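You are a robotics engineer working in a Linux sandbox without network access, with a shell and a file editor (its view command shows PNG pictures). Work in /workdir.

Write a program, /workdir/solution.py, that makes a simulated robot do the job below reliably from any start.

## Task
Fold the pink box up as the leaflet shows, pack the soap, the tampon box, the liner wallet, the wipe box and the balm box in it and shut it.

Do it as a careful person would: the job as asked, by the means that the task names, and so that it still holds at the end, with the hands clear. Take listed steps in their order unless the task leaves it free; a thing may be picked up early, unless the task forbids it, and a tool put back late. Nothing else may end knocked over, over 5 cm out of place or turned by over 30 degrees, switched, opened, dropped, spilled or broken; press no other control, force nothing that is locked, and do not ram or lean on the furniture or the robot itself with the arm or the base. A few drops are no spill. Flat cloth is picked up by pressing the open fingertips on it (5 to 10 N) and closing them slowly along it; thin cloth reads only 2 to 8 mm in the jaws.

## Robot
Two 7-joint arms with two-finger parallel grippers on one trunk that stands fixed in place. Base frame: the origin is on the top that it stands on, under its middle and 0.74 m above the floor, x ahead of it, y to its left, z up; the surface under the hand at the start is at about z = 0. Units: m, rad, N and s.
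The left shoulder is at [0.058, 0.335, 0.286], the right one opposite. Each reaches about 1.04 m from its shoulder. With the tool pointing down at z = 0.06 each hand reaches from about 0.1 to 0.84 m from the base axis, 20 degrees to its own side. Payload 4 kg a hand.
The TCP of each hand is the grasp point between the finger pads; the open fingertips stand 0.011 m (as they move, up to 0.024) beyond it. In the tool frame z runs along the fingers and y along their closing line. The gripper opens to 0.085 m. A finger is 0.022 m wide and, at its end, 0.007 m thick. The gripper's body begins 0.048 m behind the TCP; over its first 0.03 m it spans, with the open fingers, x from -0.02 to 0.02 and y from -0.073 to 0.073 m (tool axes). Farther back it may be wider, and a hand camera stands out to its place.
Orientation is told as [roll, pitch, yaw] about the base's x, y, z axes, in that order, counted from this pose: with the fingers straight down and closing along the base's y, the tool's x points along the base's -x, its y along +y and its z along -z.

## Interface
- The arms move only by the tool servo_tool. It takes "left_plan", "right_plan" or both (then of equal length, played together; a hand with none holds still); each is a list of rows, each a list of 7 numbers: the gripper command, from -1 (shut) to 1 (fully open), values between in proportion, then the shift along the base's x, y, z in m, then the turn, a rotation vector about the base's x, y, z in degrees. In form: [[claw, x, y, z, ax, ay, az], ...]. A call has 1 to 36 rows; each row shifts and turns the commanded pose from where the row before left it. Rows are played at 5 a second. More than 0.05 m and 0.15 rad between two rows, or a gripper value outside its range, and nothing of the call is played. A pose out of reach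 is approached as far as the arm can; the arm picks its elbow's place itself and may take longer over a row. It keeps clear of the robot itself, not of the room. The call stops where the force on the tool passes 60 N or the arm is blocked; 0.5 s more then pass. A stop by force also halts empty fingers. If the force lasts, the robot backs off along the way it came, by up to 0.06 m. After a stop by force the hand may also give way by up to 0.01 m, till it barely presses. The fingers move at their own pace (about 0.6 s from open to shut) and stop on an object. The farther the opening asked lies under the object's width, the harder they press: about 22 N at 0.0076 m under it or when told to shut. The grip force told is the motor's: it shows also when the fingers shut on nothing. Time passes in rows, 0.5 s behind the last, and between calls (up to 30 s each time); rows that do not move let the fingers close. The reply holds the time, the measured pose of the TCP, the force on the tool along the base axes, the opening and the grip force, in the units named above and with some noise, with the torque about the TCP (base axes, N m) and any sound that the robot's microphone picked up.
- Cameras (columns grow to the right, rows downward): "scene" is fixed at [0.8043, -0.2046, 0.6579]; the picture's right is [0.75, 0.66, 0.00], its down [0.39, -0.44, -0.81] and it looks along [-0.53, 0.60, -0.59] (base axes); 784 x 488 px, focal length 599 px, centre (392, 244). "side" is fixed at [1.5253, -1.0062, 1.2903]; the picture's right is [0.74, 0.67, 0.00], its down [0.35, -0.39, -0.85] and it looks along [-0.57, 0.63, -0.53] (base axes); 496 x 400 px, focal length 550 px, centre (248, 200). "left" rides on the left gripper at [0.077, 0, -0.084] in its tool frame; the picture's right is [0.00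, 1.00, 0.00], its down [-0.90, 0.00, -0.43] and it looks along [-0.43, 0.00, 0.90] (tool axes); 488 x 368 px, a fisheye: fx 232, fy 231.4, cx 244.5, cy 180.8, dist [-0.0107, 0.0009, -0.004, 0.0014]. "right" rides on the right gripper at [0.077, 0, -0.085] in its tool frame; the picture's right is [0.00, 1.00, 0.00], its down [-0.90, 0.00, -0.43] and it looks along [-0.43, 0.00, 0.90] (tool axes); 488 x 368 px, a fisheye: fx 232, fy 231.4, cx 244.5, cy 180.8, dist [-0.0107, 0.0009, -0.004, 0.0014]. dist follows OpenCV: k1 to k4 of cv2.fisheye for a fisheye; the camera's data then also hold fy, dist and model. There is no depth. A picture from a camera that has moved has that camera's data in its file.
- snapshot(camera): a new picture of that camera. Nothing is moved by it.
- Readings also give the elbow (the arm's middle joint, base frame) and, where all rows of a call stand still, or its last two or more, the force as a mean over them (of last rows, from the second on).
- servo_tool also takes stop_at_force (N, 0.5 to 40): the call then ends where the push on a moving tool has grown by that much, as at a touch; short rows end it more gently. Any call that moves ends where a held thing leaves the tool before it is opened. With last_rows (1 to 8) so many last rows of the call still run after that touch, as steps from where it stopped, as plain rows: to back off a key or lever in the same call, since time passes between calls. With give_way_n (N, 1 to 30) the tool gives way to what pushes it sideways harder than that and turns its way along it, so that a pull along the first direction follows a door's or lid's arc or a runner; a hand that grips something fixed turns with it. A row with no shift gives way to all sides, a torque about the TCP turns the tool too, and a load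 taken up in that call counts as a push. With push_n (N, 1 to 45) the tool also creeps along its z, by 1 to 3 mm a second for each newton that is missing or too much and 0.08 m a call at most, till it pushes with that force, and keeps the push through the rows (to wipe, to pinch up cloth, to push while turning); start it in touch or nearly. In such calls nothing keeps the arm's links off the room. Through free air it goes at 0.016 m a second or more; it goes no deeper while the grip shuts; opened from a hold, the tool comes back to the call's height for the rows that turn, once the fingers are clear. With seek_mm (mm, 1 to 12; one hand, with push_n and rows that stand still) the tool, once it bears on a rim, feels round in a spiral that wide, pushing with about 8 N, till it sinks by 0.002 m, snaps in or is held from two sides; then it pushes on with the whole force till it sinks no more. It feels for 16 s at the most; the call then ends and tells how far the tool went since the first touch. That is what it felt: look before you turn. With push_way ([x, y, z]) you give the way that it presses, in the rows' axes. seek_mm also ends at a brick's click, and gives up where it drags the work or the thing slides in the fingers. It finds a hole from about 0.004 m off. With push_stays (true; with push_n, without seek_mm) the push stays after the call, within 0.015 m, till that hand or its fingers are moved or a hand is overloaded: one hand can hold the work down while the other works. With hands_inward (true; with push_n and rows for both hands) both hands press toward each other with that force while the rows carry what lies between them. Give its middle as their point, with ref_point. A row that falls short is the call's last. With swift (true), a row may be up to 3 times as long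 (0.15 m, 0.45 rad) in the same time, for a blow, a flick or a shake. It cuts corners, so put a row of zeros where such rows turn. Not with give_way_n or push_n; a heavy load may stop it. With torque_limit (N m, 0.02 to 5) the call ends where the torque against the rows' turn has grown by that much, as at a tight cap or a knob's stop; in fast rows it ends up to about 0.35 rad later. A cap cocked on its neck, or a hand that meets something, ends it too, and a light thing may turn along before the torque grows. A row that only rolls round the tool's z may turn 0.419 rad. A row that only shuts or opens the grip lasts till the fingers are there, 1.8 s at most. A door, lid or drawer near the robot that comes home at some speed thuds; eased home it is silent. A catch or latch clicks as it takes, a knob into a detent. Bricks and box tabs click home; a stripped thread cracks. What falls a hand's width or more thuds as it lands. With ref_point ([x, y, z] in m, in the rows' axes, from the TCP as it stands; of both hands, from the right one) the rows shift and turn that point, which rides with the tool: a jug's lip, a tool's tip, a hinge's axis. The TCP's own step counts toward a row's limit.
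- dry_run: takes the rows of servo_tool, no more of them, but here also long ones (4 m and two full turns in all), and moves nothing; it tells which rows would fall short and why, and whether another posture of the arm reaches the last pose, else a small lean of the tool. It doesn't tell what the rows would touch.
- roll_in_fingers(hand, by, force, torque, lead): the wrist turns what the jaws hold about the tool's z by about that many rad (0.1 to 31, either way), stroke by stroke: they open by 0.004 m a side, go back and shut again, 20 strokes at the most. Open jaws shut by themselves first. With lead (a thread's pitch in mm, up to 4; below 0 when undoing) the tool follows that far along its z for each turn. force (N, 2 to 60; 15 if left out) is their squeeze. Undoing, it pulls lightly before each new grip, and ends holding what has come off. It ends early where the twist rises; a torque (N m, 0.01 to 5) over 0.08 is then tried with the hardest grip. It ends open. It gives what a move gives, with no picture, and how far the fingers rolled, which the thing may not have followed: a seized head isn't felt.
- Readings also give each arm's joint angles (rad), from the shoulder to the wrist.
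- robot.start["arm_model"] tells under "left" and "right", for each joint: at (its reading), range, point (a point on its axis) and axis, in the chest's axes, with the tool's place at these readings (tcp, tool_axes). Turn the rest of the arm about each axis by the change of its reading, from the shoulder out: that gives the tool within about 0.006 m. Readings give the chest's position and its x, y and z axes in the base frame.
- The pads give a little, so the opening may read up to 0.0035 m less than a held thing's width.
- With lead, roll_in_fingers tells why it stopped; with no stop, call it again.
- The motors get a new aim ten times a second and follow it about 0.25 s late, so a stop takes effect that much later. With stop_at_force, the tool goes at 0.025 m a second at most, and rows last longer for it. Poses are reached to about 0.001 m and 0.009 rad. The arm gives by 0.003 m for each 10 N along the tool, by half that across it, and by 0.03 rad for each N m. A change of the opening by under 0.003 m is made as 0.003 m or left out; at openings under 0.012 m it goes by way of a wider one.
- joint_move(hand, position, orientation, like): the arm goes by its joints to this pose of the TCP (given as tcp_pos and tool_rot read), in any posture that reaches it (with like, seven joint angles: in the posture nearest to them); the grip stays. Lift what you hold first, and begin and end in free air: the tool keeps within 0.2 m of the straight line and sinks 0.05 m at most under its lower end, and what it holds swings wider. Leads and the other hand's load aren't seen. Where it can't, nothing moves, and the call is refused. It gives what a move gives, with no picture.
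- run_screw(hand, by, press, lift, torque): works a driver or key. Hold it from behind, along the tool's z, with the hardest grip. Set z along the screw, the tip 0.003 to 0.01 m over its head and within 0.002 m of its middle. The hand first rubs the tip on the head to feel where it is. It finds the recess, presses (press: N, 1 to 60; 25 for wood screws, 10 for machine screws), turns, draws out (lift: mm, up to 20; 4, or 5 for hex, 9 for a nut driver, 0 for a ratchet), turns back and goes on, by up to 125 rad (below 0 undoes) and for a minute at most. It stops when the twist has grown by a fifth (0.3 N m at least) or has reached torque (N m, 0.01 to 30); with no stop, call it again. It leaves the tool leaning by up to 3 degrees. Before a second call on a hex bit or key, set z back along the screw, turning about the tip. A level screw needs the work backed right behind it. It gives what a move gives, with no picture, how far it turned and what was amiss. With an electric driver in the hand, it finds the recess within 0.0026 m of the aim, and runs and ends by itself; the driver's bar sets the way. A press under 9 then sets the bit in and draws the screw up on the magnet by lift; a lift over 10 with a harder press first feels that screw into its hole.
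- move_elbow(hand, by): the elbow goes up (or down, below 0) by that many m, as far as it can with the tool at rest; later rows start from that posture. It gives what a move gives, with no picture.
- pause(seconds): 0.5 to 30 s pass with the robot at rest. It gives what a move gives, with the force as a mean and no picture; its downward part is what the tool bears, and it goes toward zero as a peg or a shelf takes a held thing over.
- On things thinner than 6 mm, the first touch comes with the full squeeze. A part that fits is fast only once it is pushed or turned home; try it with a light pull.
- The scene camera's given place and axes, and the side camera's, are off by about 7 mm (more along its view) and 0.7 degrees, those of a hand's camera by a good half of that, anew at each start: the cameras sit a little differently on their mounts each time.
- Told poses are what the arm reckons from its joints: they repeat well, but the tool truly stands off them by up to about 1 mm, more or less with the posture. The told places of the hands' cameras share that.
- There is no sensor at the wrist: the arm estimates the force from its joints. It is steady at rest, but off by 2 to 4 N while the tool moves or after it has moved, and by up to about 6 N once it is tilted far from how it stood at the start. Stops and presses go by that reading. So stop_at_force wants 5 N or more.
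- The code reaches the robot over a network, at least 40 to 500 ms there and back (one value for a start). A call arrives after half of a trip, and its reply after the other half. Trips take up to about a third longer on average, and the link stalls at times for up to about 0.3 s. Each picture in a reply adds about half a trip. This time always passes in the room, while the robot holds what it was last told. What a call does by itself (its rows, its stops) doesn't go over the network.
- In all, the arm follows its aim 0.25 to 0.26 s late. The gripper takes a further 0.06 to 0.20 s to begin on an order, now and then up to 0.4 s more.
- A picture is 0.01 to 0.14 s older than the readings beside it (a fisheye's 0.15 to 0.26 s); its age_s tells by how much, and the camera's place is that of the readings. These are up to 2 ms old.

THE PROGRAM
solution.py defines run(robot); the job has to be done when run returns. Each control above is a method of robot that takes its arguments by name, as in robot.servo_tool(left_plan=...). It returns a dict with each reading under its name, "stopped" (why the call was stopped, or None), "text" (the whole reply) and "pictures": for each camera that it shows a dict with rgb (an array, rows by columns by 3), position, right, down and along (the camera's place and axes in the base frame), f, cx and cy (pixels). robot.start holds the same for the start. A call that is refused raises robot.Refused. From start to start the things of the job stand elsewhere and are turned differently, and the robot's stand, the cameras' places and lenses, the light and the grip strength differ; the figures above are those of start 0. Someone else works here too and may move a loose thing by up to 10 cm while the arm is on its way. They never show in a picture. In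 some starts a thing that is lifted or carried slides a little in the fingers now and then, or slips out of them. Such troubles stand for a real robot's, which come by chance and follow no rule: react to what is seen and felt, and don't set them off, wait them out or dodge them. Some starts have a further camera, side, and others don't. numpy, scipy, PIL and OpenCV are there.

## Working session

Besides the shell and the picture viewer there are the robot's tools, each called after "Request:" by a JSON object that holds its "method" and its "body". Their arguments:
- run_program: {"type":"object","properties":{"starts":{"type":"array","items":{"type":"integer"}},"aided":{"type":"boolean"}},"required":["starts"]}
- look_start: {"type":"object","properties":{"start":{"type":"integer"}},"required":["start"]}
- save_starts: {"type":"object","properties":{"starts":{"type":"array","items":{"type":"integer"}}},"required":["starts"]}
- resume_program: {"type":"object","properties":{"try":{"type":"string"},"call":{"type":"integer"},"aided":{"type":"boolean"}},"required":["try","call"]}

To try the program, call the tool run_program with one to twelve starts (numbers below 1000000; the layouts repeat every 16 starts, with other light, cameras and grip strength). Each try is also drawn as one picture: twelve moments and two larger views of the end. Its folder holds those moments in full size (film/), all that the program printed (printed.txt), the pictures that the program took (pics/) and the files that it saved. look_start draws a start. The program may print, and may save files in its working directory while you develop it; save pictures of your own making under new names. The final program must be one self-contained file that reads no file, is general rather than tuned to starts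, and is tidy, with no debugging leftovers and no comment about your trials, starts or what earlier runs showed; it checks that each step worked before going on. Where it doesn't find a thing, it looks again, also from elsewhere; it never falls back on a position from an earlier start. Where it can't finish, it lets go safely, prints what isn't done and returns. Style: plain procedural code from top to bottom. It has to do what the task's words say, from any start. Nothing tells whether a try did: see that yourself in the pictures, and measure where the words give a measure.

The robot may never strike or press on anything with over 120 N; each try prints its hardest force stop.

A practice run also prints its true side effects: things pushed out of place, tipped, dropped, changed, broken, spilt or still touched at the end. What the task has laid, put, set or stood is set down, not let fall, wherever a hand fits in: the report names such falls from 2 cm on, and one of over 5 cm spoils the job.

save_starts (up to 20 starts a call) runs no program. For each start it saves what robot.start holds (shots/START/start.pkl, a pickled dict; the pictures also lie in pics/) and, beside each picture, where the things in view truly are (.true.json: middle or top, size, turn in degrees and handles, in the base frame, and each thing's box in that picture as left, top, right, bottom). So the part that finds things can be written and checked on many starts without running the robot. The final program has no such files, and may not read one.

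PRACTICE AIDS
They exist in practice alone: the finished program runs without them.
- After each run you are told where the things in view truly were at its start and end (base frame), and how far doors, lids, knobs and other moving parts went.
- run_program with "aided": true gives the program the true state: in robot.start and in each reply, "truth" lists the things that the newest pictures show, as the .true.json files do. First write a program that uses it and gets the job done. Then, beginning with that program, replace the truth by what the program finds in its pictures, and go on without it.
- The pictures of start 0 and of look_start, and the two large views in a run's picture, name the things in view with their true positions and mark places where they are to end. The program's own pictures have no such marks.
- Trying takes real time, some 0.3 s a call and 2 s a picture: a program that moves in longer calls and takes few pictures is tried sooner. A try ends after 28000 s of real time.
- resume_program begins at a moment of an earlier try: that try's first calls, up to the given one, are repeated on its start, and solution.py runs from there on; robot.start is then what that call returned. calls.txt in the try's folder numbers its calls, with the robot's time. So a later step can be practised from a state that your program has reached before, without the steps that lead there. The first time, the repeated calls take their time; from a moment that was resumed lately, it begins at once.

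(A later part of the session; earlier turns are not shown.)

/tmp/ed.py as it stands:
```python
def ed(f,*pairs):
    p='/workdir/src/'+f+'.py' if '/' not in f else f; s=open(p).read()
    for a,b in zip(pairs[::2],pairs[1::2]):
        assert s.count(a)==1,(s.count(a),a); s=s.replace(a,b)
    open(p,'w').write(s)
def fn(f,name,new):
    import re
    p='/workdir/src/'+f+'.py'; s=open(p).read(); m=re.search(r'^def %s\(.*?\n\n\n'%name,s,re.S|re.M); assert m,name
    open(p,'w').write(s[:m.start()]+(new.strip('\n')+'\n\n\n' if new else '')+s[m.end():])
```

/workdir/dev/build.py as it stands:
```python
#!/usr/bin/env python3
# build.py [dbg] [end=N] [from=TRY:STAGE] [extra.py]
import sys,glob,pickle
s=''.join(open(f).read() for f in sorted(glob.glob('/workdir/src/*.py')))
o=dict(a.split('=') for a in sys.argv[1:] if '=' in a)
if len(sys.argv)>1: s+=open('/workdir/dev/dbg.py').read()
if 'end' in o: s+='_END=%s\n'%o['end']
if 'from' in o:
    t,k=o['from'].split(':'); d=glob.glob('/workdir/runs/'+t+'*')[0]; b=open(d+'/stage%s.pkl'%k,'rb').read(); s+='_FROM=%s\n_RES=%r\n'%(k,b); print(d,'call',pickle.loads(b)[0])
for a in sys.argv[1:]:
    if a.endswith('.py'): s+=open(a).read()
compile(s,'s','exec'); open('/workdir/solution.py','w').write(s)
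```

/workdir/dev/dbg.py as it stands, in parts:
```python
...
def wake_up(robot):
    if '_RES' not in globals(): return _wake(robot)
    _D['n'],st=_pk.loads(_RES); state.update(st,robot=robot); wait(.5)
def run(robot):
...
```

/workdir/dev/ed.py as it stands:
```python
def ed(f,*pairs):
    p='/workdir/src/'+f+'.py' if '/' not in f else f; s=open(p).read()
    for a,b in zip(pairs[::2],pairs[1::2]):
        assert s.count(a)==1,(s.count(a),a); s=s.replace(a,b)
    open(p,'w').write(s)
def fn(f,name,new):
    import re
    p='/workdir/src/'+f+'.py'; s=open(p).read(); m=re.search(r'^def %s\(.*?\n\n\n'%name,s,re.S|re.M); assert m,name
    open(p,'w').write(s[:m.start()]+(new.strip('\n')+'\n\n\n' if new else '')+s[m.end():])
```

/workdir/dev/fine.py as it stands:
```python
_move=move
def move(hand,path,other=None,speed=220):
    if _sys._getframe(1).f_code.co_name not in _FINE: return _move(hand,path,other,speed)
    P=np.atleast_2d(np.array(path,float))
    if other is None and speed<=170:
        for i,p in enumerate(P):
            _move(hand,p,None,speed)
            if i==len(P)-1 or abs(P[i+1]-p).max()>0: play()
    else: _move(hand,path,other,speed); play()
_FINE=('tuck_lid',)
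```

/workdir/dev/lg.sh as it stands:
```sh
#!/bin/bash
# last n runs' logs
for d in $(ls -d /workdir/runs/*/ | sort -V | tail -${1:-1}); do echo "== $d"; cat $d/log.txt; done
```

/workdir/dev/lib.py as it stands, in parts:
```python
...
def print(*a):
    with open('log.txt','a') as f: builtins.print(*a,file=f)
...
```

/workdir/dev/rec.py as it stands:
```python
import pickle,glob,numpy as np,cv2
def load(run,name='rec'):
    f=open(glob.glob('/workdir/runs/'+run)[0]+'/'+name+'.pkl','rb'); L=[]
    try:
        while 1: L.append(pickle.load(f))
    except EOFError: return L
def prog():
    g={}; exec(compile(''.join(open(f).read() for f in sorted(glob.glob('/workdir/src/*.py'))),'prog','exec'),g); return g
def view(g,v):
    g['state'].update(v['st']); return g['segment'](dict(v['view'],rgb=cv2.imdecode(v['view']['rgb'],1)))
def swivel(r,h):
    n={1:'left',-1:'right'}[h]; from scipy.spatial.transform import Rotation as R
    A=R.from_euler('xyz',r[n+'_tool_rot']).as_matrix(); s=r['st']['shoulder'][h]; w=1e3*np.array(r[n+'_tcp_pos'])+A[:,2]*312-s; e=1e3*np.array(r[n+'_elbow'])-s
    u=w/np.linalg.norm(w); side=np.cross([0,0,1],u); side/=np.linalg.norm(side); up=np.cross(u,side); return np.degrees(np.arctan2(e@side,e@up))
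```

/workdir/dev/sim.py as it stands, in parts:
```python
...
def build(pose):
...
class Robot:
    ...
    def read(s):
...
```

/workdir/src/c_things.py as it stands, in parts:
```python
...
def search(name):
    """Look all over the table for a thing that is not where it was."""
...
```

```bash
cd /workdir; python3 - <<'E'
import sys; sys.path.insert(0,'dev')
from rec import *
np.set_printoptions(precision=2,suppress=True,linewidth=200)
for s,ns in((2,range(35,45)),(8,range(37,46)),(0,range(37,40)),(9,range(35,39))):
    for r in load('034_start%d'%s):
        if r['n'] in ns and r['who'] in('press','fold_side'): print(s,r['n'],r['who'],np.array(r['left_joint angles']),'sw%.0f'%swivel(r,1),np.array(r['left_ft_force']).round(),r['st']['pose'][1].round(), r['left_grip_width'],np.array(r['left_moment']))
E
```

```text
2 36 press [-0.26  0.6  -0.07  2.28 -0.52  0.35 -0.88] sw3 [-1. -1. 21.] [374. 327.  -3.  91.  -0.  12.   0.] 0.0 [-0.27  0.21 -0.05]
2 37 press [-0.26  0.6  -0.07  2.28 -0.52  0.35 -0.88] sw3 [-2. -1. 29.] [374. 327.  -5.  91.  -0.  12.   0.] 0.0 [-0.24  0.2  -0.04]
2 38 fold_side [-0.25  0.59 -0.06  2.28 -0.53  0.34 -0.89] sw3 [1. 0. 1.] [374. 327.  78.  91.  -0.  12.   0.] 0.0 [-0.16  0.29 -0.13]
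2 41 press [-0.26  0.6  -0.05  2.28 -0.54  0.35 -0.86] sw3 [-1. -2. 24.] [375. 333.  -3.  91.  -0.  12.   0.] 0.0 [-0.02  0.33  0.07]
2 42 press [-0.26  0.6  -0.05  2.28 -0.54  0.35 -0.86] sw3 [-1. -2. 27.] [375. 333.  -4.  91.  -0.  12.   0.] 0.0 [-0.02  0.36  0.13]
2 43 fold_side [-0.15  0.39  0.09  2.22 -0.41  0.62 -1.01] sw-2 [ 1.  1. -2.] [375. 333.  78.  91.  -0.  12.   0.] 0.0 [-0.25  0.05 -0.35]
8 38 press [-0.08  0.56  0.1   2.45 -0.87  0.32 -0.33] sw-2 [-3. -0. 24.] [309. 305.  -3.  78.   3.  12.   0.] 0.0 [ 0.18 -0.27  0.09]
8 39 fold_side [-0.07  0.55  0.1   2.46 -0.87  0.31 -0.35] sw-2 [-0. -2.  2.] [309. 305.  78.  78.   3.  12.   0.] 0.0 [0.24 0.15 0.11]
8 42 press [-0.08  0.56  0.12  2.44 -0.86  0.34 -0.33] sw-3 [ 1. -0. 25.] [312. 309.  -3.  78.   3.  12.   0.] 0.0 [0.05 0.16 0.04]
8 43 fold_side [ 0.13  0.33  0.38  2.37 -0.53  0.63 -0.65] sw-7 [-2. -1.  1.] [312. 309.  78.  78.   3.  12.   0.] 0.0 [ 0.16 -0.3   0.01]
0 37 press [-0.42  0.56 -0.1   2.47 -0.59  0.24 -0.52] sw4 [-2. -1. 22.] [295. 349.  -3.  83.   1.  12.   0.] 0.0 [ 0.25 -0.18  0.19]
0 38 press [-0.42  0.56 -0.1   2.47 -0.59  0.24 -0.52] sw4 [-3. -1. 29.] [295. 349.  -5.  83.   1.  12.   0.] 0.0 [ 0.28 -0.19  0.19]
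0 39 fold_side [-0.29  0.3   0.07  2.4  -0.39  0.58 -0.74] sw-1 [-2. -1. -2.] [295. 349.  78.  83.   1.  12.   0.] 0.0 [ 0.02 -0.26  0.2 ]
9 37 press [-0.26  0.56  0.04  2.45 -0.86  0.29 -0.42] sw-0 [-0. -1. 23.] [317. 337.  -3.  90.   0.  12.   0.] 0.0 [0.22 0.11 0.23]
9 38 press [-0.26  0.56  0.04  2.45 -0.87  0.29 -0.42] sw-0 [-1. -2. 29.] [317. 337.  -5.  90.   0.  12.   0.] 0.0 [0.24 0.15 0.22]
```

```bash
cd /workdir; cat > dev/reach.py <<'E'
# dry check of wrist distances in the closing moves
import sys; sys.path.insert(0,'/workdir/dev')
from rec import *
g=prog(); n,st=pickle.load(open('/workdir/runs/034_start13/stage8.pkl','rb')); S=g['state']; S.update(st)
def flush(tag):
    q,S['queue']=S['queue'],[]
    if not q: return True
    o=''
    for i,h in enumerate((1,-1)):
        W=[g['wrist_of'](h,r[i]) for r in q]; d=np.linalg.norm(W,axis=1); a=[r[i][3]-g['bearing'](w) for r,w in zip(q,W)]
        o+=' | %d..%d head %d..%d'%(d.min(),d.max(),min(a),max(a))
    print(tag,len(q),o); return True
g['play']=lambda *a,**k: flush(sys._getframe(1).f_code.co_name)
g['press']=lambda h,t,f:(g['move'](h,t),True)[1]
def side(): g['move_both'](lambda h: [g['pose'](h,(200,min(110,g['to_box'](g['here'](h)[:2])[1]),130),-45),g['pose'](h,(205,20,115),out=25,opening=85)]); flush('side')
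for ang,lid in((163,3),(76,52),(110,15),(25,80)):
    print('--',ang); S['box']['lid']=lid; side(); g['swing_lid'](ang); g['tuck_lid'](); g['press_lid'](); g['leave_lid'](); flush('leave')
E
python3 dev/reach.py
```

```text
-- 163
side 15  | 314..382 head 69..97 | 319..376 head -97..-67
swing_lid 58  | 330..627 head 27..88 | 325..453 head -93..-55
press_lid 30  | 563..635 head 32..37 | 353..365 head -70..-65
leave 13  | 518..635 head 32..79 | 353..423 head -74..-59
-- 76
side 15  | 314..511 head 62..89 | 295..353 head -86..-76
swing_lid 44  | 330..627 head 27..88 | 325..412 head -91..-69
press_lid 30  | 563..635 head 32..37 | 353..365 head -70..-65
leave 13  | 518..635 head 32..79 | 353..423 head -74..-59
-- 110
side 15  | 314..511 head 62..89 | 295..353 head -86..-76
swing_lid 43  | 330..627 head 27..88 | 325..453 head -86..-55
press_lid 30  | 563..635 head 32..37 | 353..365 head -70..-65
leave 13  | 518..635 head 32..79 | 353..423 head -74..-59
-- 25
side 15  | 314..511 head 62..89 | 295..353 head -86..-76
swing_lid 34  | 330..627 head 27..88 | 325..417 head -86..-68
press_lid 30  | 563..635 head 32..37 | 353..365 head -70..-65
leave 13  | 518..635 head 32..79 | 353..423 head -74..-59
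```

```bash
cd /workdir; python3 - <<'E'
import sys; sys.path.insert(0,'dev')
from ed import *
ed('dev/build.py',"""d=glob.glob('/workdir/runs/'+t+'*')[0]; b=open(d+'/stage%s.pkl'%k,'rb').read(); s+='_FROM=%s\\n_RES=%r\\n'%(k,b); print(d,'call',pickle.loads(b)[0])""","""import re,os; RES={}
    for d in sum([glob.glob('/workdir/runs/'+u+'*/') for u in t.split(',')],[]):
        if os.path.exists(d+'stage%s.pkl'%k):
            b=open(d+'stage%s.pkl'%k,'rb').read(); st=pickle.loads(b); T=float(re.search(r'^== %s .* t (\\d+)'%k,open(d+'log.txt').read(),re.M).group(1)); RES[(T,float(st[1]['aim'][1][0][0]))]=b; print(d[14:],'call',st[0],end='; ')
    s+='_FROM=%s\\n_RES=%r\\n'%(k,RES)""")
ed('dev/dbg.py',"_pk.loads(_RES)","_pk.loads(_RES[min(_RES,key=lambda k:abs(k[0]-robot.start['time_s'])+abs(k[1]-1e3*robot.start['left_tcp_pos'][0]))])")
E
dev/build.py dbg from=034:8 dev/fine.py
```

```text
034_start2/ call 174; 034_start9/ call 146; 034_start13/ call 144; 034_start8/ call 149; 034_start0/ call 146; 034_start3/ call 144; 034_start7/ call 145; 
```

Request:
{"method": "resume_program", "body": {"try": "034_start13", "call": 144, "aided": true}}

```text
start 13: the program crashed; ended at 378 s after 1 calls; force stops 0; side effects: none; picture: runs/035_start13/film.png
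truly, at the start (base frame, m): pink box middle [0.272, 0.237, 0.002], turned 97.0 degrees; soap middle [0.284, -0.123, 0.011], turned -31.0 degrees; pink box inside top [0.271, 0.237, 0.003], turned 97.0 degrees; tampon box middle [0.273, -0.033, 0.013], turned -167.0 degrees; liner wallet middle [0.092, -0.063, 0.009], turned 180.0 degrees; wipe box middle [0.39, 0.465, 0.01], turned 22.0 degrees; balm box middle [0.226, 0.606, 0.011], turned 105.0 degrees; pink box left front ear middle [0.388, 0.117, 0.002], turned to -0.0 degrees (shut 90.0, open 0.0); pink box right front ear middle [0.353, 0.383, 0.002], turned to -0.0 degrees (shut 90.0, open 0.0); pink box left side middle [0.29, 0.104, 0.002], turned to 0.0 degrees (shut 90.0, open 0.0); pink box front wall middle [0.368, 0.249, 0.002], turned to -0.0 degrees (shut 90.0, open 0.0); pink box left back ear middle [0.194, 0.092, 0.002], turned to 0.0 degrees (shut 90.0, open 0.0); pink box wall top middle [0.394, 0.253, 0.002], turned to -0.0 degrees (shut 90.0, open 0.0); pink box inner wall middle [0.419, 0.256, 0.002], turned to 0.0 degrees (shut 90.0, open 0.0); pink box right side middle [0.255, 0.37, 0.002], turned to 0.0 degrees (shut 90.0, open 0.0); pink box back wall middle [0.176, 0.224, 0.002], turned to -0.0 degrees (shut 90.0, open 0.0)
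truly, at the end (base frame, m): pink box middle [0.371, -0.001, 0.002], turned 90.0 degrees; soap middle [0.398, -0.009, 0.014], turned -89.0 degrees; pink box inside top [0.369, -0.001, 0.003], turned 90.0 degrees; tampon box middle [0.388, -0.073, 0.016], turned 179.0 degrees; liner wallet middle [0.343, 0.044, 0.012], turned 89.0 degrees; wipe box middle [0.338, -0.028, 0.013], turned 90.0 degrees; balm box middle [0.396, 0.063, 0.014], turned 90.0 degrees; pink box left side middle [0.371, -0.113, 0.024], turned to 89.2 degrees (shut 90.0, open 0.0); pink box right side middle [0.371, 0.111, 0.024], turned to 89.2 degrees (shut 90.0, open 0.0); pink box right back ear middle [0.299, 0.086, 0.024], turned to 86.4 degrees (shut 90.0, open 0.0); pink box left back ear middle [0.298, -0.087, 0.024], turned to 85.5 degrees (shut 90.0, open 0.0); pink box left front ear middle [0.442, -0.084, 0.024], turned to 89.6 degrees (shut 90.0, open 0.0); pink box right front ear middle [0.442, 0.082, 0.024], turned to 89.6 degrees (shut 90.0, open 0.0); pink box right lid wing middle [0.19, 0.105, 0.051], turned to 94.1 degrees (shut 90.0, open 0.0); pink box left lid wing middle [0.19, -0.106, 0.051], turned to 94.2 degrees (shut 90.0, open 0.0); pink box wall top middle [0.442, -0.001, 0.047], turned to 88.1 degrees (shut 90.0, open 0.0)
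truly, parts that move: pink box left front ear turns from 90 (shut) to 0 (open) degrees: -0 at the start, -14.9 to 118 on the way, 89.6 at the end; pink box right front ear turns from 90 (shut) to 0 (open) degrees: -0 at the start, -16.8 to 121.2 on the way, 89.6 at the end; pink box left side turns from 90 (shut) to 0 (open) degrees: 0 at the start, 0 to 143.1 on the way, 89.2 at the end; pink box front wall turns from 90 (shut) to 0 (open) degrees: -0 at the start, -0 to 89.9 on the way, 89.3 at the end; pink box left back ear turns from 90 (shut) to 0 (open) degrees: 0 at the start, -16.2 to 86 on the way, 85.5 at the end; pink box wall top turns from 90 (shut) to 0 (open) degrees: -0 at the start, -0 to 97.6 on the way, 88.1 at the end; pink box inner wall turns from 90 (shut) to 0 (open) degrees: 0 at the start, 0 to 108.7 on the way, 90.9 at the end; pink box right side turns from 90 (shut) to 0 (open) degrees: 0 at the start, 0 to 143.5 on the way, 89.2 at the end
Traceback (most recent call last):
  File "solution.py", line 1630, in run
    STEPS[:]=_ALL[globals().get('_FROM',0):]; r=_Rob(robot); _run(r)
                                                             ~~~~^^^
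  File "solution.py", line 1532, in run
    wake_up(robot)
    ~~~~~~~^^^^^^^
  File "solution.py", line 1628, in wake_up
    _D['n'],st=_pk.loads(_RES[min(_RES,key=lambda k:abs(k[0]-robot.start['time_s'])+abs(k[1]-1e3*robot.start['left_tcp_pos'][0]))]); state.update(st,robot=robot); wait(.5)
                                                                                                                                                                   ~~~~^^^^
  File "solution.py", line 254, in wait
    note(state["robot"].pause(seconds=seconds))
    ~~~~^^^^^^^^^^^^^^^^^^^^^^^^^^^^^^^^^^^^^^^
  File "solution.py", line 221, in note
    state["reply"] = {**state["reply"], **reply}
                        ~~~~~^^^^^^^^^
KeyError: 'reply'
```

```bash
cd /workdir; sed -i 's/state.update(st,robot=robot); wait/state.update(st,robot=robot,reply=robot.start); wait/' dev/dbg.py; dev/build.py dbg from=034:8 dev/fine.py >/dev/null
```

```text
(no output)
```

Request:
{"method": "resume_program", "body": {"try": "034_start13", "call": 144, "aided": true}}

```text
start 13: the program ran to its end; ended at 424 s after 21 calls; force stops 0; side effects: none; picture: runs/036_start13/film.png
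truly, at the start (base frame, m): pink box middle [0.272, 0.237, 0.002], turned 97.0 degrees; soap middle [0.284, -0.123, 0.011], turned -31.0 degrees; pink box inside top [0.271, 0.237, 0.003], turned 97.0 degrees; tampon box middle [0.273, -0.033, 0.013], turned -167.0 degrees; liner wallet middle [0.092, -0.063, 0.009], turned 180.0 degrees; wipe box middle [0.39, 0.465, 0.01], turned 22.0 degrees; balm box middle [0.226, 0.606, 0.011], turned 105.0 degrees; pink box left front ear middle [0.388, 0.117, 0.002], turned to -0.0 degrees (shut 90.0, open 0.0); pink box right front ear middle [0.353, 0.383, 0.002], turned to -0.0 degrees (shut 90.0, open 0.0); pink box left side middle [0.29, 0.104, 0.002], turned to 0.0 degrees (shut 90.0, open 0.0); pink box front wall middle [0.368, 0.249, 0.002], turned to -0.0 degrees (shut 90.0, open 0.0); pink box left back ear middle [0.194, 0.092, 0.002], turned to 0.0 degrees (shut 90.0, open 0.0); pink box wall top middle [0.394, 0.253, 0.002], turned to -0.0 degrees (shut 90.0, open 0.0); pink box inner wall middle [0.419, 0.256, 0.002], turned to 0.0 degrees (shut 90.0, open 0.0); pink box right side middle [0.255, 0.37, 0.002], turned to 0.0 degrees (shut 90.0, open 0.0); pink box back wall middle [0.176, 0.224, 0.002], turned to -0.0 degrees (shut 90.0, open 0.0)
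truly, at the end (base frame, m): pink box middle [0.371, 0.0, 0.002], turned 90.0 degrees; soap middle [0.399, -0.008, 0.014], turned -89.0 degrees; pink box inside top [0.37, 0.0, 0.003], turned 90.0 degrees; tampon box middle [0.389, -0.073, 0.016], turned 180.0 degrees; liner wallet middle [0.343, 0.044, 0.012], turned 90.0 degrees; wipe box middle [0.339, -0.028, 0.013], turned 90.0 degrees; balm box middle [0.397, 0.064, 0.014], turned 90.0 degrees; pink box right side middle [0.371, 0.111, 0.024], turned to 89.4 degrees (shut 90.0, open 0.0); pink box right lid wing middle [0.368, 0.105, 0.027], turned to 94.1 degrees (shut 90.0, open 0.0); pink box left side middle [0.371, -0.112, 0.024], turned to 89.4 degrees (shut 90.0, open 0.0); pink box left lid wing middle [0.368, -0.106, 0.027], turned to 94.2 degrees (shut 90.0, open 0.0); pink box right back ear middle [0.301, 0.086, 0.024], turned to 89.5 degrees (shut 90.0, open 0.0); pink box left back ear middle [0.301, -0.087, 0.024], turned to 89.5 degrees (shut 90.0, open 0.0); pink box lid middle [0.366, 0.0, 0.044], turned to 93.3 degrees (shut 90.0, open 0.0); pink box wall top middle [0.443, 0.0, 0.047], turned to 88.0 degrees (shut 90.0, open 0.0); pink box back wall middle [0.297, 0.0, 0.024], turned to 89.0 degrees (shut 90.0, open 0.0)
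truly, parts that move: pink box left front ear turns from 90 (shut) to 0 (open) degrees: -0 at the start, -0 to -0 on the way, -0 at the end; pink box right front ear turns from 90 (shut) to 0 (open) degrees: -0 at the start, -0 to 89.6 on the way, 89.6 at the end; pink box left side turns from 90 (shut) to 0 (open) degrees: 0 at the start, 0 to 89.4 on the way, 89.4 at the end; pink box front wall turns from 90 (shut) to 0 (open) degrees: -0 at the start, -0 to 89.3 on the way, 89.3 at the end; pink box left back ear turns from 90 (shut) to 0 (open) degrees: 0 at the start, 0 to 90.1 on the way, 89.5 at the end; pink box wall top turns from 90 (shut) to 0 (open) degrees: -0 at the start, -0 to 88.1 on the way, 88 at the end; pink box inner wall turns from 90 (shut) to 0 (open) degrees: 0 at the start, 0 to 91 on the way, 91 at the end; pink box right side turns from 90 (shut) to 0 (open) degrees: 0 at the start, 0 to 89.4 on the way, 89.4 at the end
The box is folded, packed and shut.
```

```bash
cd /workdir; dev/lg.sh | head -50 | cut -c1-190
```

```text
== /workdir/runs/036_start13/
== 8 shut_lid call 145 t 378 cpu 1
[146|383] lid_rise LS=89 RS=89 RFE=90 LBE=86 RBE=86 WT=88 IW=91 LW=94 RW=94
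[149|392] press L(14 -71 49|2 0 7|w0) R(0 295 2|1 0 0|w0) FW=89 LID=2 FL=52
[150|392] press L(14 -72 48|2 0 14|w0) R(0 295 2|1 1 0|w0)
[151|394] press L(14 -72 48|2 0 19|w0) R(0 295 2|2 1 0|w0)
[152|400] swing_lid L(0 -119 63|0 2 0|w0) BW=90 LID=52
[153|402] tuck_lid LBE=90 LID=70
[155|404] tuck_lid L(1 -87 62|-1 -3 0|w0) R(0 3 78|3 5 6|w0) FL=76
[156|406] tuck_lid L(0 -60 57|1 -4 -1|w0) FL=122
[157|407] tuck_lid L(2 -63 51|1 -8 -2|w0) R(0 0 73|-1 10 19|w0) LID=74 FL=120
[158|408] tuck_lid L(2 -71 53|1 -5 -1|w0) R(0 -2 65|2 8 10|w0) LID=80 FL=112
[159|410] tuck_lid L(0 -90 59|1 2 -1|w0) R(0 -6 58|3 -1 0|w0) LID=87 FL=92
[160|411] tuck_lid L(0 -140 67|2 0 -2|w0) R(0 -6 58|2 -1 0|w0)
[161|413] press_lid L(0 -140 68|1 0 -2|w0) R(0 -30 51|1 -1 1|w0) LID=93 FL=87
[162|419] lid_rise RBE=90
DONE
[165|424] let_go box(-1 3 y0.1)
```

View /workdir/runs/036_start13/film.png

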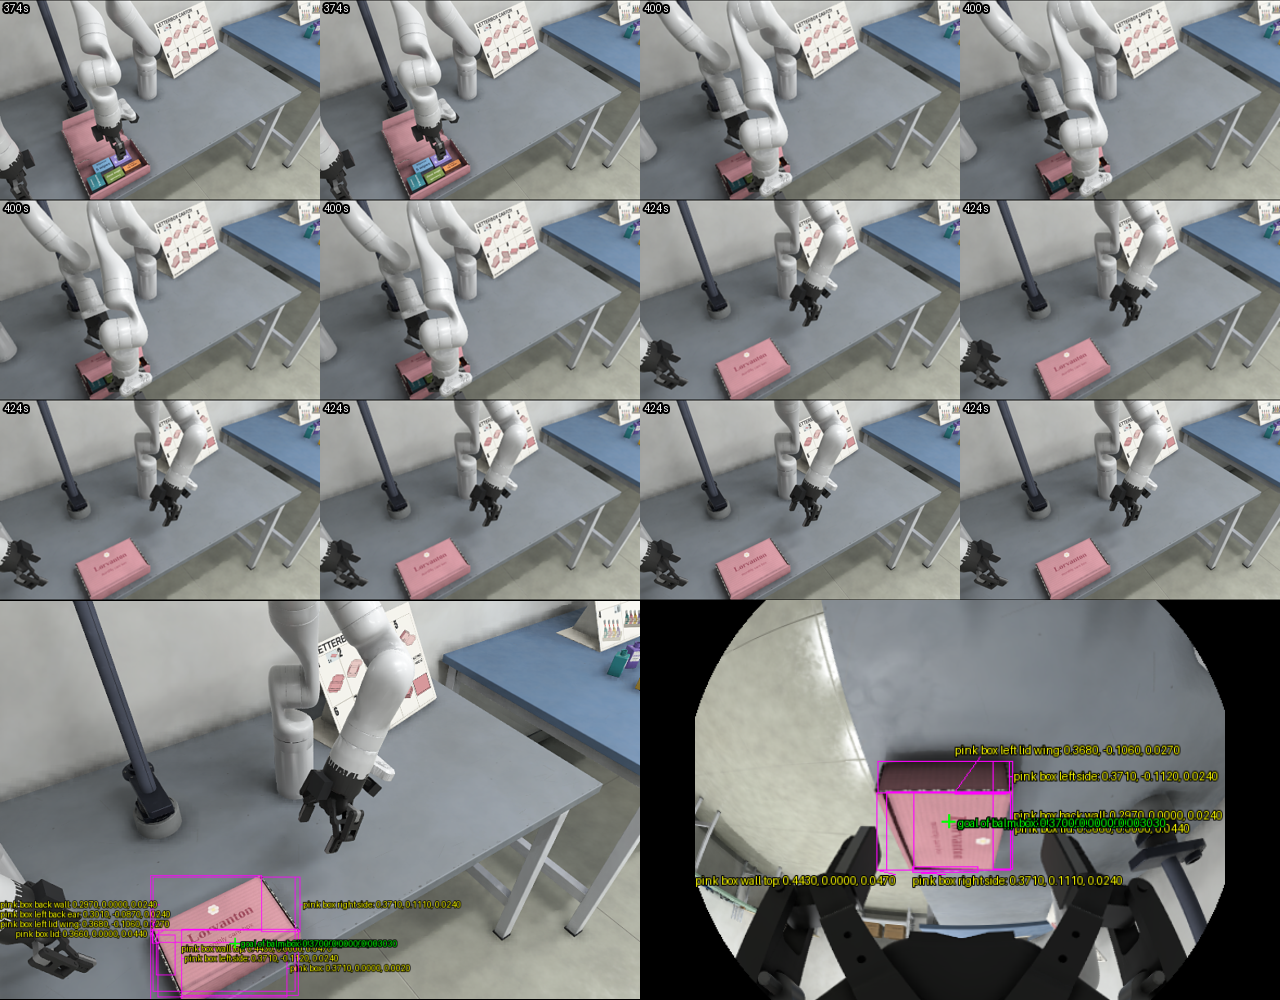

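```bash
cd /workdir; dev/build.py dbg
```

```text
(no output)
```

Request:
{"method": "run_program", "body": {"starts": [3,10,97,100,101,102,107,108,110,111,103,105], "aided": true}}

```text
start 3: the program ran to its end; ended at 397 s after 156 calls; force stops 0; side effects: none; picture: runs/037_start3/film.png
truly, at the start (base frame, m): pink box middle [0.398, 0.241, 0.002], turned 77.0 degrees; soap middle [0.132, 0.073, 0.011], turned 62.0 degrees; pink box inside top [0.397, 0.242, 0.003], turned 77.0 degrees; tampon box middle [0.23, -0.052, 0.013], turned -77.0 degrees; liner wallet middle [0.352, 0.028, 0.009], turned -122.0 degrees; wipe box middle [0.354, 0.472, 0.01], turned -126.0 degrees; balm box middle [0.443, 0.509, 0.011], turned -116.0 degrees; pink box left side middle [0.368, 0.11, 0.002], turned to 0.0 degrees (shut 90.0, open 0.0); pink box left front ear middle [0.465, 0.089, 0.002], turned to -0.0 degrees (shut 90.0, open 0.0); pink box left back ear middle [0.275, 0.132, 0.002], turned to 0.0 degrees (shut 90.0, open 0.0); pink box front wall middle [0.493, 0.22, 0.002], turned to -0.0 degrees (shut 90.0, open 0.0); pink box wall top middle [0.518, 0.214, 0.002], turned to -0.0 degrees (shut 90.0, open 0.0); pink box left lid wing middle [0.184, 0.163, 0.002], turned to 0.0 degrees (shut 90.0, open 0.0); pink box back wall middle [0.304, 0.263, 0.002], turned to -0.0 degrees (shut 90.0, open 0.0); pink box inner wall middle [0.543, 0.208, 0.002], turned to -0.0 degrees (shut 90.0, open 0.0); pink box right back ear middle [0.334, 0.393, 0.002], turned to 0.0 degrees (shut 90.0, open 0.0)
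truly, at the end (base frame, m): pink box middle [0.374, 0.003, 0.002], turned 90.0 degrees; soap middle [0.402, -0.006, 0.014], turned -90.0 degrees; pink box inside top [0.372, 0.003, 0.003], turned 90.0 degrees; tampon box middle [0.389, -0.068, 0.016], turned 180.0 degrees; liner wallet middle [0.344, 0.048, 0.012], turned 90.0 degrees; wipe box middle [0.338, -0.025, 0.013], turned -91.0 degrees; balm box middle [0.402, 0.065, 0.014], turned -91.0 degrees; pink box right side middle [0.374, 0.115, 0.024], turned to 89.3 degrees (shut 90.0, open 0.0); pink box right lid wing middle [0.371, 0.109, 0.027], turned to 93.6 degrees (shut 90.0, open 0.0); pink box left side middle [0.374, -0.108, 0.024], turned to 89.3 degrees (shut 90.0, open 0.0); pink box left lid wing middle [0.371, -0.103, 0.027], turned to 93.7 degrees (shut 90.0, open 0.0); pink box right back ear middle [0.303, 0.089, 0.024], turned to 89.5 degrees (shut 90.0, open 0.0); pink box left back ear middle [0.303, -0.083, 0.024], turned to 89.5 degrees (shut 90.0, open 0.0); pink box right front ear middle [0.445, 0.087, 0.024], turned to 89.6 degrees (shut 90.0, open 0.0); pink box left front ear middle [0.445, -0.08, 0.024], turned to 89.6 degrees (shut 90.0, open 0.0); pink box lid middle [0.369, 0.003, 0.044], turned to 92.4 degrees (shut 90.0, open 0.0)
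truly, parts that move: pink box left side turns from 90 (shut) to 0 (open) degrees: 0 at the start, 0 to 142.9 on the way, 89.3 at the end; pink box left front ear turns from 90 (shut) to 0 (open) degrees: -0 at the start, -14.5 to 117.5 on the way, 89.6 at the end; pink box left back ear turns from 90 (shut) to 0 (open) degrees: 0 at the start, -14.8 to 89.5 on the way, 89.5 at the end; pink box front wall turns from 90 (shut) to 0 (open) degrees: -0 at the start, -0 to 89.9 on the way, 89.3 at the end; pink box wall top turns from 90 (shut) to 0 (open) degrees: -0 at the start, -0 to 97.5 on the way, 86.8 at the end; pink box left lid wing turns from 90 (shut) to 0 (open) degrees: 0 at the start, 0 to 172 on the way, 93.7 at the end; pink box back wall turns from 90 (shut) to 0 (open) degrees: -0 at the start, -0.1 to 89.4 on the way, 89.4 at the end; pink box inner wall turns from 90 (shut) to 0 (open) degrees: -0 at the start, -0 to 109 on the way, 92.3 at the end
The box is folded, packed and shut.

start 10: the program ran to its end; ended at 491 s after 185 calls; force stops 0; side effects: none; picture: runs/037_start10/film.png
truly, at the start (base frame, m): pink box middle [0.279, 0.144, 0.002], turned 93.0 degrees; soap middle [0.301, -0.105, 0.011], turned -23.0 degrees; pink box inside top [0.277, 0.144, 0.003], turned 93.0 degrees; tampon box middle [0.396, -0.187, 0.013], turned 35.0 degrees; liner wallet middle [0.187, -0.209, 0.009], turned 124.0 degrees; wipe box middle [0.153, 0.363, 0.01], turned 73.0 degrees; balm box middle [0.303, 0.392, 0.011], turned 139.0 degrees; pink box left front ear middle [0.386, 0.016, 0.002], turned to -0.0 degrees (shut 90.0, open 0.0); pink box left side middle [0.287, 0.01, 0.002], turned to 0.0 degrees (shut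 90.0, open 0.0); pink box right front ear middle [0.37, 0.284, 0.002], turned to -0.0 degrees (shut 90.0, open 0.0); pink box front wall middle [0.375, 0.15, 0.002], turned to -0.0 degrees (shut 90.0, open 0.0); pink box wall top middle [0.401, 0.151, 0.002], turned to -0.0 degrees (shut 90.0, open 0.0); pink box inner wall middle [0.427, 0.153, 0.002], turned to 0.0 degrees (shut 90.0, open 0.0); pink box left back ear middle [0.191, 0.005, 0.002], turned to 0.0 degrees (shut 90.0, open 0.0); pink box right side middle [0.271, 0.278, 0.002], turned to 0.0 degrees (shut 90.0, open 0.0); pink box back wall middle [0.182, 0.139, 0.002], turned to -0.0 degrees (shut 90.0, open 0.0)
truly, at the end (base frame, m): pink box middle [0.372, 0.003, 0.002], turned 90.0 degrees; soap middle [0.397, -0.01, 0.014], turned -90.0 degrees; pink box inside top [0.371, 0.003, 0.003], turned 90.0 degrees; tampon box middle [0.389, -0.069, 0.016], turned 0.0 degrees; liner wallet middle [0.342, 0.047, 0.012], turned 90.0 degrees; wipe box middle [0.338, -0.025, 0.013], turned 90.0 degrees; balm box middle [0.399, 0.066, 0.014], turned 90.0 degrees; pink box right side middle [0.373, 0.114, 0.024], turned to 89.5 degrees (shut 90.0, open 0.0); pink box right lid wing middle [0.369, 0.108, 0.026], turned to 94.1 degrees (shut 90.0, open 0.0); pink box left side middle [0.372, -0.109, 0.024], turned to 89.5 degrees (shut 90.0, open 0.0); pink box left lid wing middle [0.369, -0.103, 0.026], turned to 94.2 degrees (shut 90.0, open 0.0); pink box right back ear middle [0.302, 0.089, 0.024], turned to 89.5 degrees (shut 90.0, open 0.0); pink box left back ear middle [0.301, -0.083, 0.024], turned to 89.5 degrees (shut 90.0, open 0.0); pink box right front ear middle [0.444, 0.085, 0.024], turned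 to 89.6 degrees (shut 90.0, open 0.0); pink box left front ear middle [0.443, -0.081, 0.024], turned to 89.6 degrees (shut 90.0, open 0.0); pink box lid middle [0.367, 0.003, 0.043], turned to 93.3 degrees (shut 90.0, open 0.0)
truly, parts that move: pink box left front ear turns from 90 (shut) to 0 (open) degrees: -0 at the start, -17 to 124.2 on the way, 89.6 at the end; pink box left side turns from 90 (shut) to 0 (open) degrees: 0 at the start, 0 to 143.6 on the way, 89.5 at the end; pink box right front ear turns from 90 (shut) to 0 (open) degrees: -0 at the start, -19.4 to 114.5 on the way, 89.6 at the end; pink box front wall turns from 90 (shut) to 0 (open) degrees: -0 at the start, -0 to 90.4 on the way, 89.3 at the end; pink box wall top turns from 90 (shut) to 0 (open) degrees: -0 at the start, -0 to 97.7 on the way, 88.6 at the end; pink box inner wall turns from 90 (shut) to 0 (open) degrees: 0 at the start, 0 to 108.4 on the way, 90.5 at the end; pink box left back ear turns from 90 (shut) to 0 (open) degrees: 0 at the start, -17.4 to 89.5 on the way, 89.5 at the end; pink box right side turns from 90 (shut) to 0 (open) degrees: 0 at the start, 0 to 144.5 on the way, 89.5 at the end
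The box is folded, packed and shut.

start 97: the program ran to its end; ended at 408 s after 160 calls; force stops 0; side effects: none; picture: runs/037_start97/film.png
truly, at the start (base frame, m): pink box middle [0.227, 0.264, 0.002], turned 71.0 degrees; soap middle [0.439, 0.1, 0.011], turned -61.0 degrees; pink box inside top [0.226, 0.264, 0.003], turned 71.0 degrees; tampon box middle [0.16, 0.02, 0.013], turned -116.0 degrees; liner wallet middle [0.304, -0.011, 0.009], turned -84.0 degrees; wipe box middle [0.326, 0.533, 0.01], turned 137.0 degrees; balm box middle [0.34, 0.664, 0.011], turned 10.0 degrees; pink box left front ear middle [0.279, 0.105, 0.002], turned to -0.0 degrees (shut 90.0, open 0.0); pink box inner wall middle [0.368, 0.216, 0.002], turned to 0.0 degrees (shut 90.0, open 0.0); pink box wall top middle [0.344, 0.224, 0.002], turned to -0.0 degrees (shut 90.0, open 0.0); pink box front wall middle [0.319, 0.233, 0.002], turned to -0.0 degrees (shut 90.0, open 0.0); pink box left side middle [0.184, 0.136, 0.002], turned to 0.0 degrees (shut 90.0, open 0.0); pink box left back ear middle [0.093, 0.167, 0.002], turned to 0.0 degrees (shut 90.0, open 0.0); pink box right front ear middle [0.364, 0.359, 0.002], turned to -0.0 degrees (shut 90.0, open 0.0); pink box right side middle [0.27, 0.391, 0.002], turned to 0.0 degrees (shut 90.0, open 0.0); pink box back wall middle [0.136, 0.295, 0.002], turned to -0.0 degrees (shut 90.0, open 0.0)
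truly, at the end (base frame, m): pink box middle [0.373, 0.0, 0.002], turned 90.0 degrees; soap middle [0.399, -0.007, 0.014], turned -87.0 degrees; pink box inside top [0.371, 0.0, 0.003], turned 90.0 degrees; tampon box middle [0.39, -0.071, 0.016], turned 180.0 degrees; liner wallet middle [0.342, 0.044, 0.012], turned -89.0 degrees; wipe box middle [0.339, -0.028, 0.013], turned 90.0 degrees; balm box middle [0.395, 0.064, 0.014], turned 90.0 degrees; pink box left side middle [0.372, -0.112, 0.024], turned to 89.3 degrees (shut 90.0, open 0.0); pink box right side middle [0.373, 0.111, 0.024], turned to 89.3 degrees (shut 90.0, open 0.0); pink box left lid wing middle [0.37, -0.106, 0.027], turned to 93.8 degrees (shut 90.0, open 0.0); pink box right lid wing middle [0.37, 0.106, 0.027], turned to 93.7 degrees (shut 90.0, open 0.0); pink box left back ear middle [0.302, -0.086, 0.024], turned to 89.6 degrees (shut 90.0, open 0.0); pink box right back ear middle [0.302, 0.086, 0.024], turned to 89.6 degrees (shut 90.0, open 0.0); pink box right front ear middle [0.444, 0.083, 0.024], turned to 89.6 degrees (shut 90.0, open 0.0); pink box left front ear middle [0.443, -0.084, 0.024], turned to 89.6 degrees (shut 90.0, open 0.0); pink box lid middle [0.368, 0.0, 0.044], turned to 92.0 degrees (shut 90.0, open 0.0)
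truly, parts that move: pink box left front ear turns from 90 (shut) to 0 (open) degrees: -0 at the start, -17.1 to 120.6 on the way, 89.6 at the end; pink box inner wall turns from 90 (shut) to 0 (open) degrees: 0 at the start, 0 to 108.9 on the way, 89.6 at the end; pink box wall top turns from 90 (shut) to 0 (open) degrees: -0 at the start, -0 to 97.5 on the way, 89.4 at the end; pink box front wall turns from 90 (shut) to 0 (open) degrees: -0 at the start, -0 to 90.2 on the way, 89.3 at the end; pink box left side turns from 90 (shut) to 0 (open) degrees: 0 at the start, 0 to 143.6 on the way, 89.3 at the end; pink box left back ear turns from 90 (shut) to 0 (open) degrees: 0 at the start, -17.5 to 89.6 on the way, 89.6 at the end; pink box right front ear turns from 90 (shut) to 0 (open) degrees: -0 at the start, -17.2 to 123.8 on the way, 89.6 at the end; pink box right side turns from 90 (shut) to 0 (open) degrees: 0 at the start, 0 to 143.7 on the way, 89.3 at the end
The box is folded, packed and shut.

start 100: the program ran to its end; ended at 401 s after 156 calls; force stops 0; side effects: none; picture: runs/037_start100/film.png
truly, at the start (base frame, m): pink box middle [0.314, 0.242, 0.002], turned 99.0 degrees; soap middle [0.338, -0.088, 0.011], turned 148.0 degrees; pink box inside top [0.312, 0.241, 0.003], turned 99.0 degrees; tampon box middle [0.165, -0.156, 0.013], turned 158.0 degrees; liner wallet middle [0.315, 0.014, 0.009], turned -71.0 degrees; wipe box middle [0.405, 0.599, 0.01], turned -3.0 degrees; balm box middle [0.336, 0.46, 0.011], turned 140.0 degrees; pink box left side middle [0.334, 0.109, 0.002], turned to 0.0 degrees (shut 90.0, open 0.0); pink box left front ear middle [0.432, 0.124, 0.002], turned to -0.0 degrees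 (shut 90.0, open 0.0); pink box left back ear middle [0.239, 0.095, 0.002], turned to 0.0 degrees (shut 90.0, open 0.0); pink box right front ear middle [0.392, 0.389, 0.002], turned to -0.0 degrees (shut 90.0, open 0.0); pink box front wall middle [0.41, 0.256, 0.002], turned to -0.0 degrees (shut 90.0, open 0.0); pink box wall top middle [0.435, 0.26, 0.002], turned to -0.0 degrees (shut 90.0, open 0.0); pink box inner wall middle [0.46, 0.264, 0.002], turned to -0.0 degrees (shut 90.0, open 0.0); pink box back wall middle [0.218, 0.227, 0.002], turned to -0.0 degrees (shut 90.0, open 0.0); pink box left lid wing middle [0.144, 0.091, 0.002], turned to 0.0 degrees (shut 90.0, open 0.0)
truly, at the end (base frame, m): pink box middle [0.372, 0.002, 0.002], turned 90.0 degrees; soap middle [0.396, -0.008, 0.014], turned 90.0 degrees; pink box inside top [0.37, 0.002, 0.003], turned 90.0 degrees; tampon box middle [0.387, -0.067, 0.016], turned -1.0 degrees; liner wallet middle [0.339, 0.046, 0.012], turned -90.0 degrees; wipe box middle [0.336, -0.027, 0.013], turned -90.0 degrees; balm box middle [0.398, 0.064, 0.014], turned 90.0 degrees; pink box right side middle [0.372, 0.114, 0.024], turned to 89.4 degrees (shut 90.0, open 0.0); pink box right lid wing middle [0.369, 0.108, 0.026], turned to 93.5 degrees (shut 90.0, open 0.0); pink box left side middle [0.371, -0.11, 0.024], turned to 89.4 degrees (shut 90.0, open 0.0); pink box left lid wing middle [0.368, -0.104, 0.026], turned to 93.7 degrees (shut 90.0, open 0.0); pink box right back ear middle [0.301, 0.088, 0.024], turned to 89.6 degrees (shut 90.0, open 0.0); pink box left back ear middle [0.3, -0.084, 0.024], turned to 89.6 degrees (shut 90.0, open 0.0); pink box right front ear middle [0.443, 0.085, 0.024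], turned to 89.6 degrees (shut 90.0, open 0.0); pink box left front ear middle [0.442, -0.082, 0.024], turned to 89.6 degrees (shut 90.0, open 0.0); pink box lid middle [0.367, 0.002, 0.044], turned to 92.3 degrees (shut 90.0, open 0.0)
truly, parts that move: pink box left side turns from 90 (shut) to 0 (open) degrees: 0 at the start, 0 to 143.8 on the way, 89.4 at the end; pink box left front ear turns from 90 (shut) to 0 (open) degrees: -0 at the start, -17.5 to 122.2 on the way, 89.6 at the end; pink box left back ear turns from 90 (shut) to 0 (open) degrees: 0 at the start, -17.9 to 89.6 on the way, 89.6 at the end; pink box right front ear turns from 90 (shut) to 0 (open) degrees: -0 at the start, -17.1 to 115.2 on the way, 89.6 at the end; pink box front wall turns from 90 (shut) to 0 (open) degrees: -0 at the start, -0 to 90.4 on the way, 89.3 at the end; pink box wall top turns from 90 (shut) to 0 (open) degrees: -0 at the start, -0 to 97.7 on the way, 88.3 at the end; pink box inner wall turns from 90 (shut) to 0 (open) degrees: -0 at the start, -0 to 109.5 on the way, 90.8 at the end; pink box back wall turns from 90 (shut) to 0 (open) degrees: -0 at the start, -0.1 to 90.1 on the way, 90.1 at the end
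The box is folded, packed and shut.

start 101: the program ran to its end; ended at 492 s after 180 calls; force stops 1, the hardest at 60 N; side effects: none; picture: runs/037_start101/film.png
truly, at the start (base frame, m): pink box middle [0.318, 0.282, 0.002], turned 63.0 degrees; soap middle [0.229, -0.133, 0.011], turned -156.0 degrees; pink box inside top [0.317, 0.283, 0.003], turned 63.0 degrees; tampon box middle [0.428, -0.027, 0.013], turned -32.0 degrees; liner wallet middle [0.271, -0.018, 0.009], turned -164.0 degrees; wipe box middle [0.46, 0.575, 0.01], turned -140.0 degrees; balm box middle [0.365, 0.564, 0.011], turned 37.0 degrees; pink box left front ear middle [0.346, 0.117, 0.002], turned to -0.0 degrees (shut 90.0, open 0.0); pink box right side middle [0.38, 0.401, 0.002], turned to 0.0 degrees (shut 90.0, open 0.0); pink box right front ear middle [0.468, 0.356, 0.002], turned to -0.0 degrees (shut 90.0, open 0.0); pink box left side middle [0.257, 0.163, 0.002], turned to 0.0 degrees (shut 90.0, open 0.0); pink box right back ear middle [0.294, 0.445, 0.002], turned to 0.0 degrees (shut 90.0, open 0.0); pink box inner wall middle [0.45, 0.214, 0.002], turned to 0.0 degrees (shut 90.0, open 0.0); pink box wall top middle [0.428, 0.226, 0.002], turned to -0.0 degrees (shut 90.0, open 0.0); pink box front wall middle [0.405, 0.238, 0.002], turned to -0.0 degrees (shut 90.0, open 0.0); pink box right lid wing middle [0.205, 0.48, 0.002], turned to 0.0 degrees (shut 90.0, open 0.0)
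truly, at the end (base frame, m): pink box middle [0.372, 0.001, 0.002], turned 90.0 degrees; soap middle [0.396, -0.009, 0.014], turned 91.0 degrees; pink box inside top [0.37, 0.001, 0.003], turned 90.0 degrees; liner wallet middle [0.34, 0.047, 0.012], turned 90.0 degrees; wipe box middle [0.336, -0.025, 0.013], turned -90.0 degrees; balm box middle [0.395, 0.066, 0.014], turned 89.0 degrees; pink box right side middle [0.372, 0.113, 0.024], turned to 89.3 degrees (shut 90.0, open 0.0); pink box right lid wing middle [0.369, 0.107, 0.027], turned to 94.3 degrees (shut 90.0, open 0.0); pink box left side middle [0.371, -0.11, 0.024], turned to 89.3 degrees (shut 90.0, open 0.0); pink box left lid wing middle [0.369, -0.104, 0.027], turned to 94.3 degrees (shut 90.0, open 0.0); pink box left back ear middle [0.301, -0.085, 0.024], turned to 89.6 degrees (shut 90.0, open 0.0); pink box right back ear middle [0.301, 0.088, 0.024], turned to 89.6 degrees (shut 90.0, open 0.0); pink box right front ear middle [0.443, 0.084, 0.024], turned to 89.6 degrees (shut 90.0, open 0.0); pink box left front ear middle [0.442, -0.082, 0.024], turned to 89.6 degrees (shut 90.0, open 0.0); pink box lid middle [0.367, 0.001, 0.044], turned to 92.2 degrees (shut 90.0, open 0.0); pink box wall top middle [0.443, 0.001, 0.047], turned to 87.2 degrees (shut 90.0, open 0.0)
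truly, parts that move: pink box left front ear turns from 90 (shut) to 0 (open) degrees: -0 at the start, -17.7 to 124.6 on the way, 89.6 at the end; pink box right side turns from 90 (shut) to 0 (open) degrees: 0 at the start, 0 to 143.9 on the way, 89.3 at the end; pink box right front ear turns from 90 (shut) to 0 (open) degrees: -0 at the start, -17.9 to 119.1 on the way, 89.6 at the end; pink box left side turns from 90 (shut) to 0 (open) degrees: 0 at the start, 0 to 143.8 on the way, 89.3 at the end; pink box right back ear turns from 90 (shut) to 0 (open) degrees: 0 at the start, -18.2 to 89.6 on the way, 89.6 at the end; pink box inner wall turns from 90 (shut) to 0 (open) degrees: 0 at the start, 0 to 110 on the way, 91.9 at the end; pink box wall top turns from 90 (shut) to 0 (open) degrees: -0 at the start, -0 to 97.8 on the way, 87.2 at the end; pink box front wall turns from 90 (shut) to 0 (open) degrees: -0 at the start, -0 to 90.4 on the way, 89.3 at the end
The box is folded, packed and shut.

start 102: the program ran to its end; ended at 418 s after 156 calls; force stops 0; side effects: none; picture: runs/037_start102/film.png
truly, at the start (base frame, m): pink box middle [0.312, 0.349, 0.002], turned 113.0 degrees; soap middle [0.108, 0.013, 0.011], turned 23.0 degrees; pink box inside top [0.311, 0.348, 0.003], turned 113.0 degrees; tampon box middle [0.345, 0.034, 0.013], turned 49.0 degrees; liner wallet middle [0.449, 0.038, 0.009], turned -91.0 degrees; wipe box middle [0.447, 0.605, 0.01], turned 63.0 degrees; balm box middle [0.346, 0.611, 0.011], turned -103.0 degrees; pink box right front ear middle [0.352, 0.511, 0.002], turned to -0.0 degrees (shut 90.0, open 0.0); pink box left back ear middle [0.275, 0.188, 0.002], turned to 0.0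 degrees (shut 90.0, open 0.0); pink box left side middle [0.364, 0.225, 0.002], turned to 0.0 degrees (shut 90.0, open 0.0); pink box inner wall middle [0.449, 0.406, 0.002], turned to 0.0 degrees (shut 90.0, open 0.0); pink box wall top middle [0.426, 0.396, 0.002], turned to -0.0 degrees (shut 90.0, open 0.0); pink box left lid wing middle [0.184, 0.161, 0.002], turned to 0.0 degrees (shut 90.0, open 0.0); pink box front wall middle [0.402, 0.386, 0.002], turned to -0.0 degrees (shut 90.0, open 0.0); pink box right side middle [0.261, 0.473, 0.002], turned to 0.0 degrees (shut 90.0, open 0.0); pink box left front ear middle [0.456, 0.264, 0.002], turned to -0.0 degrees (shut 90.0, open 0.0)
truly, at the end (base frame, m): pink box middle [0.372, 0.0, 0.002], turned 90.0 degrees; soap middle [0.397, -0.006, 0.014], turned -89.0 degrees; pink box inside top [0.37, 0.0, 0.003], turned 90.0 degrees; tampon box middle [0.389, -0.071, 0.016], turned 0.0 degrees; liner wallet middle [0.343, 0.046, 0.012], turned -90.0 degrees; wipe box middle [0.339, -0.03, 0.013], turned 89.0 degrees; balm box middle [0.398, 0.064, 0.014], turned -90.0 degrees; pink box right side middle [0.372, 0.112, 0.024], turned to 89.5 degrees (shut 90.0, open 0.0); pink box right lid wing middle [0.368, 0.106, 0.026], turned to 93.9 degrees (shut 90.0, open 0.0); pink box left side middle [0.371, -0.112, 0.024], turned to 89.5 degrees (shut 90.0, open 0.0); pink box left lid wing middle [0.368, -0.106, 0.026], turned to 94.0 degrees (shut 90.0, open 0.0); pink box right back ear middle [0.301, 0.087, 0.024], turned to 89.5 degrees (shut 90.0, open 0.0); pink box left back ear middle [0.301, -0.086, 0.024], turned to 89.5 degrees (shut 90.0, open 0.0); pink box right front ear middle [0.443, 0.083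, 0.024], turned to 89.6 degrees (shut 90.0, open 0.0); pink box left front ear middle [0.442, -0.083, 0.024], turned to 89.6 degrees (shut 90.0, open 0.0); pink box lid middle [0.366, 0.0, 0.044], turned to 93.8 degrees (shut 90.0, open 0.0)
truly, parts that move: pink box right front ear turns from 90 (shut) to 0 (open) degrees: -0 at the start, -17.6 to 115.8 on the way, 89.6 at the end; pink box left back ear turns from 90 (shut) to 0 (open) degrees: 0 at the start, -20 to 89.5 on the way, 89.5 at the end; pink box left side turns from 90 (shut) to 0 (open) degrees: 0 at the start, 0 to 144.6 on the way, 89.5 at the end; pink box inner wall turns from 90 (shut) to 0 (open) degrees: 0 at the start, 0 to 109.4 on the way, 89.9 at the end; pink box wall top turns from 90 (shut) to 0 (open) degrees: -0 at the start, -0 to 97.3 on the way, 89.2 at the end; pink box left lid wing turns from 90 (shut) to 0 (open) degrees: 0 at the start, 0 to 172 on the way, 94 at the end; pink box front wall turns from 90 (shut) to 0 (open) degrees: -0 at the start, -0 to 90 on the way, 89.3 at the end; pink box right side turns from 90 (shut) to 0 (open) degrees: 0 at the start, 0 to 143.8 on the way, 89.5 at the end
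The box is folded, packed and shut.

start 107: the program ran to its end; ended at 423 s after 159 calls; force stops 0; side effects: none; picture: runs/037_start107/film.png
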